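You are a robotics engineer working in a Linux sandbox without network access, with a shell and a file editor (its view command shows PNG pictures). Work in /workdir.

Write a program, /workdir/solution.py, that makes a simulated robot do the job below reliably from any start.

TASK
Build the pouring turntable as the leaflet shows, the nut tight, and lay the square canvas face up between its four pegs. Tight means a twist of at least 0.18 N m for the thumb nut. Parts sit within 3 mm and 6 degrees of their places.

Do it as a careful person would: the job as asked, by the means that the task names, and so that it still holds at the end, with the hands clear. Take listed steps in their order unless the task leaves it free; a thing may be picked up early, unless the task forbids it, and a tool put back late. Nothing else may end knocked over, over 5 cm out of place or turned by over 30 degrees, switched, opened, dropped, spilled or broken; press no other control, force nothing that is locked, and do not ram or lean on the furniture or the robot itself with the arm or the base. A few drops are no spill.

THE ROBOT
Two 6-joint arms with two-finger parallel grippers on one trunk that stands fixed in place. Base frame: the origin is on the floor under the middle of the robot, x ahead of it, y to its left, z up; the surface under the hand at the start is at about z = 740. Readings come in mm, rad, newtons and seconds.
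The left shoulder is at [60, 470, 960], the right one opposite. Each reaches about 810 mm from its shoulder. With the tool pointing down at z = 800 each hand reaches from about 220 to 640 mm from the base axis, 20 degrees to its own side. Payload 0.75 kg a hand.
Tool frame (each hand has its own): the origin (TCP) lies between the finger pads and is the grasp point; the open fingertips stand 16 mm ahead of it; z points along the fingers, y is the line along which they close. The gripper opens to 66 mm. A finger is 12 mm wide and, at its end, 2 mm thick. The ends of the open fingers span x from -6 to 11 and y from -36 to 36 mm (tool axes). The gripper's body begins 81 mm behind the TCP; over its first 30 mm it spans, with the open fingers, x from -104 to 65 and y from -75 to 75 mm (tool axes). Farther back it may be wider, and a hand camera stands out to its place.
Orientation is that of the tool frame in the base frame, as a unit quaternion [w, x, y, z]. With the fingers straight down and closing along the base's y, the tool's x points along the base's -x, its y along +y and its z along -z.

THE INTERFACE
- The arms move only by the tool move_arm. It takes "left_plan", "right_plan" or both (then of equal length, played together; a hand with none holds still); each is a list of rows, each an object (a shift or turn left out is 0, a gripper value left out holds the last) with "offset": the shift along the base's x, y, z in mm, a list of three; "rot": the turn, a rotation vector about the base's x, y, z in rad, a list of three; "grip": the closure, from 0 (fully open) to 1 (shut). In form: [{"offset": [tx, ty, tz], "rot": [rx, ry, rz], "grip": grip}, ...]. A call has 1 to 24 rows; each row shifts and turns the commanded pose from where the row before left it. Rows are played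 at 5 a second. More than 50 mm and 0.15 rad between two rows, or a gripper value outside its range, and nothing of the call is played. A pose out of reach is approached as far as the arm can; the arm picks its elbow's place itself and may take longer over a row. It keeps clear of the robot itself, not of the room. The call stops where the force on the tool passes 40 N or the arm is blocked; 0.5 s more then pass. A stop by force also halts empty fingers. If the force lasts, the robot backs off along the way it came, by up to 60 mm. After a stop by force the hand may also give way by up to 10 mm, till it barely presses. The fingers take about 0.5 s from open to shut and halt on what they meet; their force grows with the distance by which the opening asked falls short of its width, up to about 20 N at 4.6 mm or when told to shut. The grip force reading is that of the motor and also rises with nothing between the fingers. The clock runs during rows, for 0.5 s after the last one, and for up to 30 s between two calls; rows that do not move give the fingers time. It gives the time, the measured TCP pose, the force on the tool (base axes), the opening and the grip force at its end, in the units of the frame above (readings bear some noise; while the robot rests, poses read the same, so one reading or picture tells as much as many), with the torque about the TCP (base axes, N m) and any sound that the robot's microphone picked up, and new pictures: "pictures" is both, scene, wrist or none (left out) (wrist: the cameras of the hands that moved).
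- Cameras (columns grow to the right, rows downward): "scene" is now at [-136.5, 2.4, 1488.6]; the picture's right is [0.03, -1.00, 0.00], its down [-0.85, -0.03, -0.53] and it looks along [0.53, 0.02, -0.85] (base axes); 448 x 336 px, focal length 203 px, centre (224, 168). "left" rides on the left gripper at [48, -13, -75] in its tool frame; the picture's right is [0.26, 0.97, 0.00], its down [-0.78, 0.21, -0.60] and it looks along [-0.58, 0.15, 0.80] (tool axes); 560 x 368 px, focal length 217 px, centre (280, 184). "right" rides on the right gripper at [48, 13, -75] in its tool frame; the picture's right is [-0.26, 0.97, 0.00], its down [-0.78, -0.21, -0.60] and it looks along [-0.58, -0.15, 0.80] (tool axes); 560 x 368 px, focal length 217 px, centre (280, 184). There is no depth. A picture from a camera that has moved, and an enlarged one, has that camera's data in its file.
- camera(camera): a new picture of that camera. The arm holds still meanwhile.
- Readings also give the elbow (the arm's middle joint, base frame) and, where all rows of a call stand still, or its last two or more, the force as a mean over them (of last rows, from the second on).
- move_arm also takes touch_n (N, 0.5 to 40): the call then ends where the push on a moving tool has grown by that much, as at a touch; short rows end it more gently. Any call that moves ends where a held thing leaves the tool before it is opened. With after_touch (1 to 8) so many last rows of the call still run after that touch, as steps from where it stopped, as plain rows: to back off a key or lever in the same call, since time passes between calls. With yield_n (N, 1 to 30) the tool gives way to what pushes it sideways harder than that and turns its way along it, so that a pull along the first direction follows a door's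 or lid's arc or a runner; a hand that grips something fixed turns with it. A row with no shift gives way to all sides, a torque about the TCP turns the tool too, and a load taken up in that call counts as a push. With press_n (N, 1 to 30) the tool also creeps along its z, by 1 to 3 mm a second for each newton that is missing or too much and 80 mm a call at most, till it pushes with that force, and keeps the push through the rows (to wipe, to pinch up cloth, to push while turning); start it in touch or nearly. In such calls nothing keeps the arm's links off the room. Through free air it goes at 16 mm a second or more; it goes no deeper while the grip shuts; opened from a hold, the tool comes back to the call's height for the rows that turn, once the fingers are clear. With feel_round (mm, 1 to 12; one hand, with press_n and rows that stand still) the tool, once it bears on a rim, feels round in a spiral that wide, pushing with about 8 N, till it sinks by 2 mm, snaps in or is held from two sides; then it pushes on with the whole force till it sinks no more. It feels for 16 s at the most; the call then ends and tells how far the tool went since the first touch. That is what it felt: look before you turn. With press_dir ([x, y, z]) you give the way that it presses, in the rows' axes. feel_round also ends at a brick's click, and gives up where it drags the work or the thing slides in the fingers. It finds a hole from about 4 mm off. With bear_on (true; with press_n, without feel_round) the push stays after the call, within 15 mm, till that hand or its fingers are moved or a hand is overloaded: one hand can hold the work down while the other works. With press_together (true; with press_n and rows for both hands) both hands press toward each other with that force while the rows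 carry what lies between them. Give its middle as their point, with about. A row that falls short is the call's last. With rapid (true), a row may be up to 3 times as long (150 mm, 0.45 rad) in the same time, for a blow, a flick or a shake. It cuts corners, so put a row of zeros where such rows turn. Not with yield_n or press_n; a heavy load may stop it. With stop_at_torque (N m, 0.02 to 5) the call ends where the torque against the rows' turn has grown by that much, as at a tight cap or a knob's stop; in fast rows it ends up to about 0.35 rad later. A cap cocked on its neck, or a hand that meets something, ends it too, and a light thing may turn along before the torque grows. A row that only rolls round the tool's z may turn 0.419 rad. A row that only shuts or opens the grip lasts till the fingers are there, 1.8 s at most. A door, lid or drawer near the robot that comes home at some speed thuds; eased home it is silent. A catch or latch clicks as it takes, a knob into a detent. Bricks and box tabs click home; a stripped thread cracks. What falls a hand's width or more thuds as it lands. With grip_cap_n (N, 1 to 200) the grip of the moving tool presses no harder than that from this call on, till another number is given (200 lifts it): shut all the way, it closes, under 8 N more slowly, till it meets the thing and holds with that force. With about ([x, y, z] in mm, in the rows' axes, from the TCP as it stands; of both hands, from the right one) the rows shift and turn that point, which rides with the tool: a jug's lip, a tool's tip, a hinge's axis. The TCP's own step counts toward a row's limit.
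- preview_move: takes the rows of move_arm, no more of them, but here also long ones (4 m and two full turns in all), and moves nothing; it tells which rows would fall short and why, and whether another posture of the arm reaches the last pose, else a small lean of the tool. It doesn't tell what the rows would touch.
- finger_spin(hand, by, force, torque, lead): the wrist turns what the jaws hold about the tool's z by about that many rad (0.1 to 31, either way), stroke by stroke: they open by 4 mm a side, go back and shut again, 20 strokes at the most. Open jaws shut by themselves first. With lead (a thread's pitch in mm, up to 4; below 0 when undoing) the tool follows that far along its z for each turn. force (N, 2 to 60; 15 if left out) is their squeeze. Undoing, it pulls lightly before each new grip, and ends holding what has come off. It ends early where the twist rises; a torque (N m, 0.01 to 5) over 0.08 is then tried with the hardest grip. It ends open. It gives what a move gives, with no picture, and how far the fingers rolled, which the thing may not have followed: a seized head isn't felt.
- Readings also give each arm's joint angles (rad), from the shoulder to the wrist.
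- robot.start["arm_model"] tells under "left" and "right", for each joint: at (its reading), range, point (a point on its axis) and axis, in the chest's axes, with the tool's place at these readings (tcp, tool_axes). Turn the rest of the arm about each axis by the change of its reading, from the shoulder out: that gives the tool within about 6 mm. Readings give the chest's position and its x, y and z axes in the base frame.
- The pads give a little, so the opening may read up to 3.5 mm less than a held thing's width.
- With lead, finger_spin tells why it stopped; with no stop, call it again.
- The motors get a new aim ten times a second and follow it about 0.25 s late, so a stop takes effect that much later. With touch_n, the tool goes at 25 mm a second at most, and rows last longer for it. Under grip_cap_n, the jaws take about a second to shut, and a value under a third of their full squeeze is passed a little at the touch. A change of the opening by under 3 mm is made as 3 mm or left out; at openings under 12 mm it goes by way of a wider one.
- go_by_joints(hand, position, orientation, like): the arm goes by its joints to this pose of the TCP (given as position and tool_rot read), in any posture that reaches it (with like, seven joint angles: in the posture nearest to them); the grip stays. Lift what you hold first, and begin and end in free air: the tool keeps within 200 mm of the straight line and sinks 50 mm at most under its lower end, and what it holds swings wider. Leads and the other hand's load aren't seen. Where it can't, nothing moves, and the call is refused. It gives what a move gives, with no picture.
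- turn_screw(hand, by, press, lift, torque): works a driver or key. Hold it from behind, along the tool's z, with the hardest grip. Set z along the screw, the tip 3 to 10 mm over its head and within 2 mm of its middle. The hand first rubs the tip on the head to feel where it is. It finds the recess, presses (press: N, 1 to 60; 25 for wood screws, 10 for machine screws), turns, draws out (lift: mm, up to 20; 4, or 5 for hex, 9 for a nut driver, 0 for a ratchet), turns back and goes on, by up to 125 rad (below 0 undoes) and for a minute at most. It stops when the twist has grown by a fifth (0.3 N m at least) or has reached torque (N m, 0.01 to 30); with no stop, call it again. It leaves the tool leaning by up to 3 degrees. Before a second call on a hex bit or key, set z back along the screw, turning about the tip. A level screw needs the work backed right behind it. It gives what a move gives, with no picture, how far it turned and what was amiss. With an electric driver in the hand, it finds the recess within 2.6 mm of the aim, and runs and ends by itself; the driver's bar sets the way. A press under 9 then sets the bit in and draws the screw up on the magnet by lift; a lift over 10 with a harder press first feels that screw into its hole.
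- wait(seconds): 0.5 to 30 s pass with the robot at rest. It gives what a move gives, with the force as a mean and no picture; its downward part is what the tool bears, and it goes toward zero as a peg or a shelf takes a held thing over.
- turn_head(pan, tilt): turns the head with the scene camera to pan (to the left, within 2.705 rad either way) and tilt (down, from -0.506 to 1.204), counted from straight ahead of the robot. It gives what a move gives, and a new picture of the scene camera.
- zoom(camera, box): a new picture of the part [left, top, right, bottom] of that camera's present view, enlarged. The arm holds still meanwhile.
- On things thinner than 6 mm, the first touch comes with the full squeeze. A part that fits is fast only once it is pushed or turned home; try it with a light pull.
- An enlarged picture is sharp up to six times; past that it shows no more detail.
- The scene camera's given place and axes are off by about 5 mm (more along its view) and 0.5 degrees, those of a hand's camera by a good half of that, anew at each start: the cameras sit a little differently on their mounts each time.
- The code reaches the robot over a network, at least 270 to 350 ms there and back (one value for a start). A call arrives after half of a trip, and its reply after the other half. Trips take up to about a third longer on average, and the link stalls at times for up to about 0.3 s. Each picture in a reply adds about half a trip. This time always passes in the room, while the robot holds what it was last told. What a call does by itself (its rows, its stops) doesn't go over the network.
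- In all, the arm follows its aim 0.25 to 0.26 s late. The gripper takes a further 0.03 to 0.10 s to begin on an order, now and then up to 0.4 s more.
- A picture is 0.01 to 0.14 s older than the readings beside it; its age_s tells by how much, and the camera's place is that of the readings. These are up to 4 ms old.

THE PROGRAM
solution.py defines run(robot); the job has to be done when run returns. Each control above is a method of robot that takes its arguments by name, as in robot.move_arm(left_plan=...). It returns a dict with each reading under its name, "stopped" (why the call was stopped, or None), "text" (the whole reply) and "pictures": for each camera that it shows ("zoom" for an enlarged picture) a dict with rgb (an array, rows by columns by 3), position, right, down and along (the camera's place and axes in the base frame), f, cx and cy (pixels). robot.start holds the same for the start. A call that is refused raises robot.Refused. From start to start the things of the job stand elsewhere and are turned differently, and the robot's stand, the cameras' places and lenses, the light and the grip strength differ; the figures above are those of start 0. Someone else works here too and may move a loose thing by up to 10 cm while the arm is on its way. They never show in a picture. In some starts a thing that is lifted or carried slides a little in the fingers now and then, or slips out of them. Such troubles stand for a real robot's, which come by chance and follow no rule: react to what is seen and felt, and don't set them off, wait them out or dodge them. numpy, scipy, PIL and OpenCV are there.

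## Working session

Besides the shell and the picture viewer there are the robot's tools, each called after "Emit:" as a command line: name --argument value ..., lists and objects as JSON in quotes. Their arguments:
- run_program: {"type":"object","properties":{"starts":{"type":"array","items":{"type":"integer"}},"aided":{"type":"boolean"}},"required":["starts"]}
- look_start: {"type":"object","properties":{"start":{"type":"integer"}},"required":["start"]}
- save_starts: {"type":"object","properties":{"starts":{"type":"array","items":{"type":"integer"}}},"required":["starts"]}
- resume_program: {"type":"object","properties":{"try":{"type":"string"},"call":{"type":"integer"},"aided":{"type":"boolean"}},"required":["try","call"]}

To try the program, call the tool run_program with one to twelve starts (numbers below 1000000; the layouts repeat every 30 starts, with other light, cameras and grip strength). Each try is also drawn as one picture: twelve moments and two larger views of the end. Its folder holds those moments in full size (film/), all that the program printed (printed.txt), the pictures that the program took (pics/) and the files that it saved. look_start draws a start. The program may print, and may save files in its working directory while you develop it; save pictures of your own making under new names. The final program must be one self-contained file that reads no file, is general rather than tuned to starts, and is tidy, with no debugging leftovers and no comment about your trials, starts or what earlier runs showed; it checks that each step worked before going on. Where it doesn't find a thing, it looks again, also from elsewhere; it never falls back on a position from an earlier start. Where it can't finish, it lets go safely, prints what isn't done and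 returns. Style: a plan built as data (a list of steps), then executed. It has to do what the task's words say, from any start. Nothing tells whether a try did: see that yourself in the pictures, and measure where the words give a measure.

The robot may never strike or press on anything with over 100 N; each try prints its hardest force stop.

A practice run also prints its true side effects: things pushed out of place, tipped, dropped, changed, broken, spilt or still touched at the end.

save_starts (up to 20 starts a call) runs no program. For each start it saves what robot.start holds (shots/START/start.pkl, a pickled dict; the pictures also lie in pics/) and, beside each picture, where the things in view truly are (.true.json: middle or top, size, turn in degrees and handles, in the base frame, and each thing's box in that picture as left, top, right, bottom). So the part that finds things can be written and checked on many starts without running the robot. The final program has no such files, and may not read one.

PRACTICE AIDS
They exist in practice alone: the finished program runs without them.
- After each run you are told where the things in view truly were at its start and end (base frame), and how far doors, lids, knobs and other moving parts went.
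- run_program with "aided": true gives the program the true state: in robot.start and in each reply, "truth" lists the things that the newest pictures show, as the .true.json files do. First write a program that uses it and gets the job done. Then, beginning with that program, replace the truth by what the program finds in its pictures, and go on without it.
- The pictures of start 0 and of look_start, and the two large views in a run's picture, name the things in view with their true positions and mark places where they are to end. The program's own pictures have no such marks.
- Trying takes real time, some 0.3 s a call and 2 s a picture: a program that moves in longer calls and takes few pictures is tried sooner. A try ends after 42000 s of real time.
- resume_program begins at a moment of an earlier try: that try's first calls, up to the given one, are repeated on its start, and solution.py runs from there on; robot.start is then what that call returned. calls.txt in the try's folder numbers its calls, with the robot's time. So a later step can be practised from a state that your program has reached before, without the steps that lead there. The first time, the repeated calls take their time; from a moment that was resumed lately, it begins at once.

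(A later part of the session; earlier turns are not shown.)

```bash
cd /workdir; wc -l src/*.py dev/*.py; cat src/00* src/10_geometry.py src/20_arm.py 2>/dev/null
```

```text
   121 src/10_geometry.py
   116 src/20_arm.py
   212 src/30_shapes.py
    81 src/40_vision.py
   353 src/50_world.py
   148 src/60_hand.py
   224 src/70_bench.py
   155 src/80_plans.py
   179 src/85_skills.py
    39 dev/base.py
    13 dev/calls.py
    26 dev/ex1.py
    18 dev/ex10.py
    25 dev/ex11.py
    24 dev/ex2.py
    38 dev/ex3.py
    21 dev/ex4.py
    33 dev/ex5.py
    12 dev/ex6.py
    29 dev/ex7.py
    21 dev/ex8.py
     8 dev/ex9.py
   148 dev/fit0.py
    14 dev/mont.py
    50 dev/rec.py
    17 dev/show7.py
    15 dev/show7b.py
     8 dev/show7c.py
     7 dev/show7d.py
     4 dev/sub.py
    15 dev/t1.py
    14 dev/t10.py
    17 dev/t11.py
    27 dev/t12.py
    11 dev/t13.py
    32 dev/t2.py
    44 dev/t3.py
    27 dev/t4.py
    32 dev/t5.py
    52 dev/t6.py
    42 dev/t7.py
    13 dev/t8.py
    30 dev/t9.py
    79 dev/v1.py
    84 dev/v2.py
    38 dev/v3.py
  2716 total
"""Builds the pouring turntable and lays the canvas between its pegs.

Lengths are in mm, angles in rad. A pose is a 4x4 matrix; a twist is (shift, turn).
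One Kalman filter holds the arms' and cameras' calibration together with the poses of
all things; it is fed by fitting edge models of the things to the pictures.
"""
import itertools
import math
from dataclasses import dataclass, field

import cv2
import numpy as np

TABLE = 740.0
SIDES = ("left", "right")


class Trouble(Exception):
    """A step did not work out."""


# ---------------------------------------------------------------- geometry

def rotation(vector):
    return cv2.Rodrigues(np.asarray(vector, float))[0]


def rotation_vector(R):
    w = np.array([R[2, 1] - R[1, 2], R[0, 2] - R[2, 0], R[1, 0] - R[0, 1]]) / 2
    sine, cosine = np.linalg.norm(w), (np.trace(R) - 1) / 2
    if sine < 1e-6:
        return w if cosine > 0 else cv2.Rodrigues(R.copy())[0].ravel()
    return w / sine * math.atan2(sine, cosine)


def pose(R=None, t=(0, 0, 0)):
    T = np.eye(4)
    if R is not None:
        T[:3, :3] = R
    T[:3, 3] = t
    return T


def shift(x=0.0, y=0.0, z=0.0):
    return pose(t=(x, y, z))


def turn_x(a):
    c, s = math.cos(a), math.sin(a)
    return np.array([[1, 0, 0, 0], [0, c, -s, 0], [0, s, c, 0], [0, 0, 0, 1]])


def turn_y(a):
    c, s = math.cos(a), math.sin(a)
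    return np.array([[c, 0, s, 0], [0, 1, 0, 0], [-s, 0, c, 0], [0, 0, 0, 1]])


def turn_z(a):
    c, s = math.cos(a), math.sin(a)
    return np.array([[c, -s, 0, 0], [s, c, 0, 0], [0, 0, 1, 0], [0, 0, 0, 1]])


def inverse(T):
    return pose(T[:3, :3].T, -T[:3, :3].T @ T[:3, 3])


def from_twist(x):
    return pose(rotation(x[3:]), x[:3])


def to_twist(T):
    return np.r_[T[:3, 3], rotation_vector(T[:3, :3])]


def step_between(A, B):
    """The shift and the turn, in base axes, that take pose A to pose B."""
    return np.r_[B[:3, 3] - A[:3, 3], rotation_vector(B[:3, :3] @ A[:3, :3].T)]


def stepped(T, step):
    return pose(rotation(step[3:]) @ T[:3, :3], T[:3, 3] + step[:3])


def adjoint(T):
    """Maps a twist in the frame T to the same motion in the frame that T is given in."""
    R, (x, y, z) = T[:3, :3], T[:3, 3]
    A = np.zeros((6, 6))
    A[:3, :3] = A[3:, 3:] = R
    A[:3, 3:] = np.array([[0, -z, y], [z, 0, -x], [-y, x, 0]]) @ R
    return A


def apply(T, points):
    return np.asarray(points, float) @ T[:3, :3].T + T[:3, 3]


def from_quaternion(q):
    w, x, y, z = np.asarray(q, float) / np.linalg.norm(q)
    return np.array([[1 - 2 * (y * y + z * z), 2 * (x * y - w * z), 2 * (x * z + w * y)],
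                     [2 * (x * y + w * z), 1 - 2 * (x * x + z * z), 2 * (y * z - w * x)],
                     [2 * (x * z - w * y), 2 * (y * z + w * x), 1 - 2 * (x * x + y * y)]])


def heading(T):
    return math.atan2(T[1, 0], T[0, 0])


def tilt(T):
    return math.acos(max(-1.0, min(1.0, T[2, 2])))


def wrap(angle, period=2 * math.pi):
    return (angle + period / 2) % period - period / 2


def apart(a, b):
    """Distance between two points or poses, seen from above."""
    a, b = (p[:2, 3] if np.ndim(p) == 2 else np.asarray(p[:2]) for p in (a, b))
    return float(np.linalg.norm(a - b))


# ---------------------------------------------------------------- arms

class Kinematics:
    """One arm as the robot's own model has it."""

    JOINTS = [0, 1, 3, 4, 5, 6]
    AXES = [2, 1, 1, 2, 1, 2]
    CRANK, UPPER, FOREARM, HAND = 59.55, 300.0, 299.9, 199.8

    def __init__(self, start, side):
        model = start["arm_model"][side]
        self.shoulder = np.array(model["point"][1]) + start["chest position"]
        self.signs = np.array([-1, 1, 1, -1, 1, -1]) if side == "left" else np.ones(6)
        self.low, self.high = np.array(model["range"])[self.JOINTS].T

    def frames(self, q):
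        """The frame of each joint, and last that of the tool."""
        turret = pose(t=self.shoulder) @ turn_z(q[0])
        upper = turret @ turn_y(q[1])
        elbow = upper @ shift(self.CRANK, 0, self.UPPER) @ turn_y(q[2])
        forearm = elbow @ shift(z=self.FOREARM) @ turn_z(q[3])
        wrist = forearm @ turn_y(q[4])
        flange = wrist @ turn_z(q[5])
        return [turret, upper, elbow, forearm, wrist, flange, flange @ shift(z=self.HAND)]

    def tool(self, q):
        return self.frames(q)[-1]

    def jacobian(self, q, origin=(0, 0, 0)):
        frames = np.array(self.frames(q)[:6])
        axes = frames[np.arange(6), :3, self.AXES]
        return np.vstack([np.cross(frames[:, :3, 3] - origin, axes).T, axes.T])

    def solve(self, T, near=None):
        """Joint angles for a tool pose, in the posture nearest to near; None if too far."""
        x, y, z = T[:3, 3] - self.HAND * T[:3, 2] - self.shoulder
        upper, crank = math.hypot(self.CRANK, self.UPPER), math.atan2(self.CRANK, self.UPPER)
        cosine = (x * x + y * y + z * z - upper ** 2 - self.FOREARM ** 2) / (2 * upper * self.FOREARM)
        if abs(cosine) > 1:
            return None
        bend = math.acos(cosine)
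        q0, q2 = math.atan2(y, x), bend + crank
        q1 = (math.atan2(math.hypot(x, y), z) - crank
              - math.atan2(self.FOREARM * math.sin(bend), upper + self.FOREARM * cosine))
        M = (turn_z(q0) @ turn_y(q1 + q2)).T @ T
        q3, q4, q5 = math.atan2(M[1, 2], M[0, 2]), tilt(M), math.atan2(M[2, 1], -M[2, 0])
        postures = [np.array([q0, q1, q2, q3, q4, q5]),
                    np.array([q0, q1, q2, wrap(q3 + math.pi), -q4, wrap(q5 + math.pi)])]
        return min(postures, key=lambda q: abs(q[3] - (0 if near is None else near[3])))

    def margin(self, q):
        """How far the joints stay from their ends, and the elbow from being straight."""
        return min((q - self.low).min(), (self.high - q).min(), q[2] - 0.4)

    def refine(self, q, T):
        """The coarse joint readings, sharpened by the tool's pose."""
        weights = np.array([20, 20, 20, 1500, 1500, 1500.0])
        here = self.tool(q)
        J = self.jacobian(q, here[:3, 3]) * weights[:, None]
        return q + np.linalg.solve(J.T @ J + 1000.0 ** 2 * np.eye(6), J.T @ (step_between(here, T) * weights))


class Arm:
    """Drives one arm in its joints, allowing for the dead band that friction gives each."""

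    BAND = np.array([4, 11, 7, 0, 0, 0]) * 1e-3

    def __init__(self, robot, side):
        self.robot, self.side = robot, side
        self.kinematics = Kinematics(robot.start, side)
        self.lead = np.zeros(6)
        self.read(robot.start)

    def read(self, reply):
        get = lambda name: reply[f"{self.side}_{name}"]
        joints = np.array(get("joint angles"))[Kinematics.JOINTS] * self.kinematics.signs
        self.q = self.kinematics.refine(joints, pose(from_quaternion(get("tool_rot")), get("position")))
        self.gap = get("finger_gap")
        self.force, self.torque = np.array(get("force")), np.array(get("torque"))

    def rows(self, path, speed):
        """Rows through the joint angles in path, each of speed mm at most."""
        poses = [self.kinematics.tool(q) for q in path]
        rows = []
        for (qa, qb), (A, B) in zip(itertools.pairwise(path), itertools.pairwise(poses)):
            step = step_between(A, B)
            count = math.ceil(max(np.linalg.norm(step[:3]) / speed, np.abs(qb - qa).max() / 0.1,
                                  np.linalg.norm(step[3:]) / 0.12, 1e-6))
            between = [self.kinematics.tool(q) for q in np.linspace(qa, qb, count + 1)]
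            for A, B in itertools.pairwise(between):
                step = step_between(A, B)
                rows.append({"offset": step[:3].tolist(), "rot": step[3:].tolist()})
        return rows

    def play(self, rows, **options):
        for first in range(0, len(rows), 24):
            reply = self.robot.move_arm(**{f"{self.side}_plan": rows[first:first + 24]}, **options)
            self.read(reply)
            if reply["stopped"]:
                self.lead[:] = 0
                break
        return reply

    def drive(self, path, speed=35.0, rest=0, **options):
        """Goes through the joint angles in path."""
        before, lead = self.q, self.lead
        aims = [before + lead]
        for q in path:
            lead = np.where(np.abs(q - before) > self.BAND / 6, np.sign(q - before) * self.BAND, lead)
            aims.append(q + lead)
            before = q
        reply = self.play(self.rows(aims, speed) + [{}] * rest, **options)
        if not reply["stopped"]:
            self.lead = np.clip(aims[-1] - self.q, -self.BAND, self.BAND)
        return reply
```

```bash
cd /workdir; cat src/30_shapes.py src/40_vision.py
```

```text
# ---------------------------------------------------------------- shapes

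@dataclass
class Circle:
    radius: float
    z: float
    x: float = 0.0

    @property
    def length(self):
        return 2 * math.pi * self.radius

    def sample(self, s, eye):
        c, n = np.cos(2 * np.pi * s), np.sin(2 * np.pi * s)
        return np.c_[self.x + self.radius * c, self.radius * n, 0 * s + self.z], np.c_[-n, c, 0 * s]


@dataclass
class Line:
    a: tuple
    b: tuple

    @property
    def length(self):
        return math.dist(self.a, self.b)

    def sample(self, s, eye):
        along = np.subtract(self.b, self.a)
        return self.a + np.outer(s, along), np.tile(along / self.length, (len(s), 1))


@dataclass
class Cylinder:
    """An upright cylinder; as an edge, its two flanks."""
    radius: float
    low: float
    high: float

    @property
    def length(self):
        return 2 * (self.high - self.low)

    def sample(self, s, eye):
        half = math.acos(min(1.0, self.radius / max(math.hypot(eye[0], eye[1]), 1e-6)))
        angle = math.atan2(eye[1], eye[0]) + half * (-1.0) ** np.arange(len(s))
        points = np.c_[self.radius * np.cos(angle), self.radius * np.sin(angle),
                       self.low + s * (self.high - self.low)]
        return points, np.tile([0, 0, 1.0], (len(s), 1))

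    def hides(self, points, rays, grow):
        with np.errstate(all="ignore"):
            a, b = ((z - points[:, 2]) / rays[:, 2] for z in (self.low - grow, self.high + grow))
            rr, rp = (rays[:, :2] ** 2).sum(1), (rays[:, :2] * points[:, :2]).sum(1)
            root = np.sqrt(rp ** 2 - rr * ((points[:, :2] ** 2).sum(1) - (self.radius + grow) ** 2))
            enter = np.maximum(np.minimum(a, b), (-rp - root) / rr)
            leave = np.minimum(np.maximum(a, b), (-rp + root) / rr)
            return np.maximum(enter, 0) < np.minimum(leave, 1)

    def distance(self, points):
        out = np.c_[np.hypot(points[:, 0], points[:, 1]) - self.radius,
                    np.maximum(self.low - points[:, 2], points[:, 2] - self.high)]
        return np.linalg.norm(np.maximum(out, 0), axis=1) + np.minimum(out.max(1), 0)


class Convex:
    """The points p with normal . p <= offset for each of its faces."""

    def __init__(self, faces):
        faces = np.array(faces, float)
        faces /= np.linalg.norm(faces[:, :3], axis=1)[:, None]
        self.normals, self.offsets = faces[:, :3], faces[:, 3]

    def hides(self, points, rays, grow):
        rate = rays @ self.normals.T
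        rate[np.abs(rate) < 1e-9] = 1e-9
        cross = (self.offsets + grow - points @ self.normals.T) / rate
        return np.where(rate < 0, cross, 0).max(1).clip(0) < np.where(rate > 0, cross, 1).min(1).clip(None, 1)

    def distance(self, points):
        return (points @ self.normals.T - self.offsets).max(1)


def box(x0, x1, y0, y1, z0, z1):
    return Convex([(-1, 0, 0, -x0), (1, 0, 0, x1), (0, -1, 0, -y0), (0, 1, 0, y1),
                   (0, 0, -1, -z0), (0, 0, 1, z1)])


def rectangle(x0, x1, y0, y1, z):
    corners = [(x0, y0, z), (x1, y0, z), (x1, y1, z), (x0, y1, z), (x0, y0, z)]
    return [Line(a, b) for a, b in itertools.pairwise(corners)]


@dataclass
class Shape:
    """A thing in its own frame, whose origin lies in the middle of its underside."""
    edges: list
    solids: list
    colour: str = ""
    face: tuple = ()        # the face that shows the colour: half length, half width, height
    inner: float = 0.0      # within this radius that face shows something else
    period: float = 0.0     # the turn after which it looks the same; 0 for a round thing
    height: float = 0.0

    @property
    def radius(self):
        return math.hypot(*self.face[:2]) if self.period else self.face[0]

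    def covers(self, x, y, grow=0.0):
        """Which places lie on the face, widened by grow."""
        if self.period:
            return (np.abs(x) <= self.face[0] + grow) & (np.abs(y) <= self.face[1] + grow)
        return np.hypot(x, y) <= self.face[0] + grow


def slab(half_length, half_width, height, colour, period=math.pi):
    extent = (-half_length, half_length, -half_width, half_width)
    return Shape(rectangle(*extent, height), [box(*extent, 0, height)], colour,
                 (half_length, half_width, height), period=period, height=height)


def ring(radius, height, bore, colour, flanks=True):
    body = Cylinder(radius, 0, height)
    edges = [Circle(radius, height), Circle(bore, height)] + ([Circle(radius, 0), body] if flanks else [])
    return Shape(edges, [body], colour, (radius, radius, height), bore, height=height)


HOLE_REACH = 82.0       # from the middle of a cross arm to its end holes
END_HOLES = [Circle(4.3, 14, x) for x in (-HOLE_REACH, HOLE_REACH)]

SHAPES = {
    "foot": Shape([Circle(70, 10), Circle(70, 0), Circle(12, 24), Circle(12, 30), Cylinder(12, 24, 30),
                   Cylinder(5, 30, 60.5), Circle(5, 60.5), Circle(3.5, 62)],
                  [Cylinder(70, 0, 10), Cylinder(50, 10, 14.5), Cylinder(30, 14.5, 19.5), Cylinder(12, 19.5, 30),
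                   Cylinder(5, 30, 60.5), Cylinder(3.5, 60.5, 62)], "dark", (70, 70, 20), 14, height=62),
    "bearing": ring(17.5, 11, 5.3, "grey", flanks=False),
    "hub": Shape([Circle(24, 28), Circle(24, 0), Cylinder(24, 0, 28), Cylinder(4, 28, 50), Circle(3, 51)],
                 [Cylinder(24, 0, 28), Cylinder(4, 28, 50)], "dark", (24, 24, 28), 6, height=51),
    "blue arm": Shape(rectangle(-100, -15.6, -15, 15, 14) + rectangle(15.6, 100, -15, 15, 14) + END_HOLES
                      + [Circle(4.5, 6.7)] + [Line((-100, y, 0), (100, y, 0)) for y in (-15, 15)]
                      + [Line((-15.6, y, 6.7), (15.6, y, 6.7)) for y in (-15, 15)],
                      [box(-100, -15.6, -15, 15, 0, 14), box(15.6, 100, -15, 15, 0, 14),
                       box(-16, 16, -15, 15, 0, 6.7)], "blue", (100, 15, 14), 6, math.pi, 14),
    "pink arm": Shape(rectangle(-100, 100, -15, 15, 14) + END_HOLES + [Circle(4.5, 14)],
                      [box(-100, 100, -15, 15, 0, 14)], "pink", (100, 15, 14), 6, math.pi, 14),
    "washer": ring(12, 2, 4.3, "grey", flanks=False),
    "nut": ring(13.5, 11, 4.25, "brass"),
    "peg": Shape([Circle(14, 24), Circle(14, 12), Cylinder(14, 12, 24), Cylinder(6, 24, 34), Circle(6, 34),
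                  Circle(6, 24), Circle(2, 38), Cylinder(4, 1, 12)],
                 [Cylinder(14, 12, 24), Cylinder(6, 24, 34), Cylinder(4, 0, 12), Cylinder(2, 34, 38)],
                 "yellow", (14, 14, 24), height=38),
    "canvas": slab(75, 75, 17, "white", math.pi / 2),
    "stand": slab(30, 65, 40, "wood"),
    "peg block": slab(105, 20, 16, "wood"),
    "washer board": slab(55, 28, 8, "wood"),
    "rib": slab(4, 21, 8, "wood"),
    "leaflet": Shape([Line((0, -210, 4), (0, 210, 4))] + [Line((0, y, 4), (143, y, 264)) for y in (-210, 210)],
                     [Convex([(-260, 0, 143, 143 * 4), (1, 0, 0, 195), (0, -1, 0, 210), (0, 1, 0, 210),
                              (0, 0, 1, 266)])], "grey", (30, 210, 4), period=2 * math.pi, height=266),
    "deck": Shape([], [box(-400, 178, -700, 700, 0, 96)], face=(2000, 2000, 0)),
}


def finger_shape(gap):
    """Both fingers in the tool's frame."""
    edges, solids = [], []
    for s in (-1, 1):
        y = gap / 2
        inner, outer = np.array([-2.5, s * y, 16]), np.array([7.2, s * (y + 1.5), 16])
        edges += [Line(inner, (7.2, s * y, 16)),
                  Line(inner, inner + 25 * np.array([-0.34, s * 0.095, -1])),
                  Line(outer, outer + 25 * np.array([0.2, s * 0.435, -1]))]
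        solids.append(Convex([(0, 0, 1, 16), (0, 0, -1, 80), (0, -s, 0, -y),
                              (0, s, 0.435, y + 1.5 + 0.435 * 16),
                              (-1, 0, 0.34, 2.5 + 0.34 * 16), (1, 0, 0.2, 7.2 + 0.2 * 16)]))
        solids.append(box(0, 30, *sorted((s * (y + 10), s * (y + 45))), -81, -49))
    return Shape(edges, solids, face=(90, 90, 0))


def lattice(*ranges):
    """Points on the surface of a box that is given as (from, to, count) for each axis."""
    points = np.stack(np.meshgrid(*(np.linspace(*r) for r in ranges)), -1).reshape(-1, 3)
    return points[((points == points.min(0)) | (points == points.max(0))).any(1)]


def finger_points(gap):
    sections = []
    for back, s in itertools.product((0, 4, 9, 15, 22, 30, 39, 49, 60, 72, 85), (-1, 1)):
        wide = min(back, 64)
        sections.append(lattice((-2.7 - 0.34 * wide, 7.4 + 0.2 * wide + 8 * (back > 60), 4),
                                (s * gap / 2, s * (gap / 2 + 2 + 0.435 * wide), 2 if back < 20 else 3),
                                (16 - back, 16 - back, 1)))
    return np.vstack(sections)


def body_points(side):
    """The gripper's rail, its two cameras and the wrist, in the tool's frame."""
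    y = -13 if side == "left" else 13
    return np.vstack([lattice((-33, 33, 5), (-75, 75, 11), (-115, -81, 3)),
                      lattice((38, 63, 3), (y - 12, y + 12, 3), (-92, -66, 3)),
                      lattice((-104, -45, 5), (-26, 26, 4), (-165, -98, 4)),
                      lattice((-40, 40, 4), (-40, 40, 4), (-235, -115, 6))])


def shape_points(shape):
    """Points all over a thing's edges."""
    counts = [max(4, int(edge.length / 9)) for edge in shape.edges]
    points = np.vstack([edge.sample((np.arange(n) + 0.5) / n, (1e3, 0, 0))[0]
                        for edge, n in zip(shape.edges, counts)])
    top = points[points[:, 2] == shape.face[2]]
    return np.vstack([points, top * [1, 1, 0]]) if len(shape.solids) == 1 else points


# ---------------------------------------------------------------- pictures

def camera_pose(picture):
    u, _, v = np.linalg.svd(np.array([picture["right"], picture["down"], picture["along"]], float).T)
    return pose(u @ v, picture["position"])


def shows_colour(rgb, colour, strict):
    """Which of these colours, scaled so that the table is (140, 95, 65), belong to a class."""
    r, g, b = np.moveaxis(np.log(np.maximum(rgb, 2)), -1, 0)
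    red, warm, light = r - g, g - b, np.log(np.maximum(rgb.mean(-1), 2) / 100)
    wide = 0.17 if strict else 0.23
    neutral, golden = (np.abs(red - 0.05) < wide) & (np.abs(warm) < wide), warm - red > 0.45
    bright = light - 2.5 * (red - 0.35)
    return {"dark": lambda: (neutral | (light < -1)) & (light < (-0.25 if strict else 0.5)),
            "grey": lambda: neutral & (light > (-0.3 if strict else -1.0)),
            "white": lambda: neutral & (light > (0.3 if strict else 0.0)),
            "blue": lambda: red + warm < -0.4,
            "pink": lambda: red - warm > 0.5,
            "yellow": lambda: golden & (warm > 0.95) & (bright > 0) if strict else golden,
            "brass": lambda: golden & (bright < 0.1) if strict else warm - red > 0.2,
            "wood": lambda: (warm - red > (0.12 if strict else 0.06)) & (red > 0.1)}[colour]()


class View:
    """A picture together with the frame of the camera that took it."""

    def __init__(self, picture, camera):
        self.camera, self.rgb = camera, np.asarray(picture["rgb"], np.float32)
        self.focal, self.centre = picture["f"], np.array([picture["cx"], picture["cy"]]) - 0.5
        self.size = np.array(self.rgb.shape[1::-1])
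        self.smooth = cv2.GaussianBlur(self.rgb, (0, 0), 0.8)
        self.cache, self.gains = {}, np.ones(3)

    def project(self, points):
        """Pixels of points that are given in the camera's frame."""
        return self.centre + self.focal * points[:, :2] / np.maximum(points[:, 2:], 1.0)

    def shows(self, points, border=4):
        pixels = self.project(points)
        return (points[:, 2] > 20) & (pixels > border).all(1) & (pixels < self.size - 1 - border).all(1)

    def colours(self, points):
        """The colours at points of the base frame, which must be in the picture."""
        x, y = np.rint(self.project(apply(inverse(self.camera.pose), points))).astype(int).T
        return self.smooth[y, x] * self.gains

    def slopes(self, blur):
        if blur not in self.cache:
            image = cv2.GaussianBlur(self.rgb, (0, 0), blur) * blur / 8
            gx, gy = cv2.Sobel(image, -1, 1, 0), cv2.Sobel(image, -1, 0, 1)
            self.cache[blur] = np.dstack([(gx * gx).sum(2), (gx * gy).sum(2), (gy * gy).sum(2)])
        return self.cache[blur]

    def edge_support(self, pixels, normals, blur):
        """How well each set of pixels lies on edges that run across the normals."""
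        x, y = np.moveaxis(np.clip(np.rint(pixels), 0, self.size - 1).astype(int), -1, 0)
        g = self.slopes(blur)[y, x]
        across = (g * np.c_[normals[:, 0] ** 2, 2 * normals.prod(1), normals[:, 1] ** 2]).sum(-1)
        along = g[..., 0] + g[..., 2] - across
        strength = np.maximum(np.sqrt(np.abs(across)) - np.sqrt(np.abs(along)), 0)
        return (strength / (strength + 6)).mean(-1)

    def nearest_edges(self, pixels, normals, spread):
        """The distance along each normal to the likeliest edge, and its weight."""
        steps = np.arange(-int(3 * spread + 3), int(3 * spread + 3) + 0.1, 0.5)
        tangents = np.c_[normals[:, 1], -normals[:, 0]]
        profile = 0
        for aside in (-1.5, 0, 1.5):
            at = ((pixels + aside * tangents)[:, None] + steps[:, None] * normals[:, None]).astype(np.float32)
            profile = profile + cv2.remap(self.smooth, at[..., 0], at[..., 1], cv2.INTER_LINEAR,
                                          borderMode=cv2.BORDER_REPLICATE) / 3
        slope = np.linalg.norm(profile[:, 2:] - profile[:, :-2], axis=2)
        a, b, c = slope[:, :-2], slope[:, 1:-1], slope[:, 2:]
        peak = (b >= a) & (b > c) & (b > 2)
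        distance = steps[2:-2] + 0.25 * (a - c) / np.minimum(a - 2 * b + c, -1e-6) * peak
        weight = peak * b / (b + 6) * np.exp(-0.5 * (distance / spread) ** 2)
        best = np.arange(len(pixels)), weight.argmax(1)
        return distance[best], weight[best]
```

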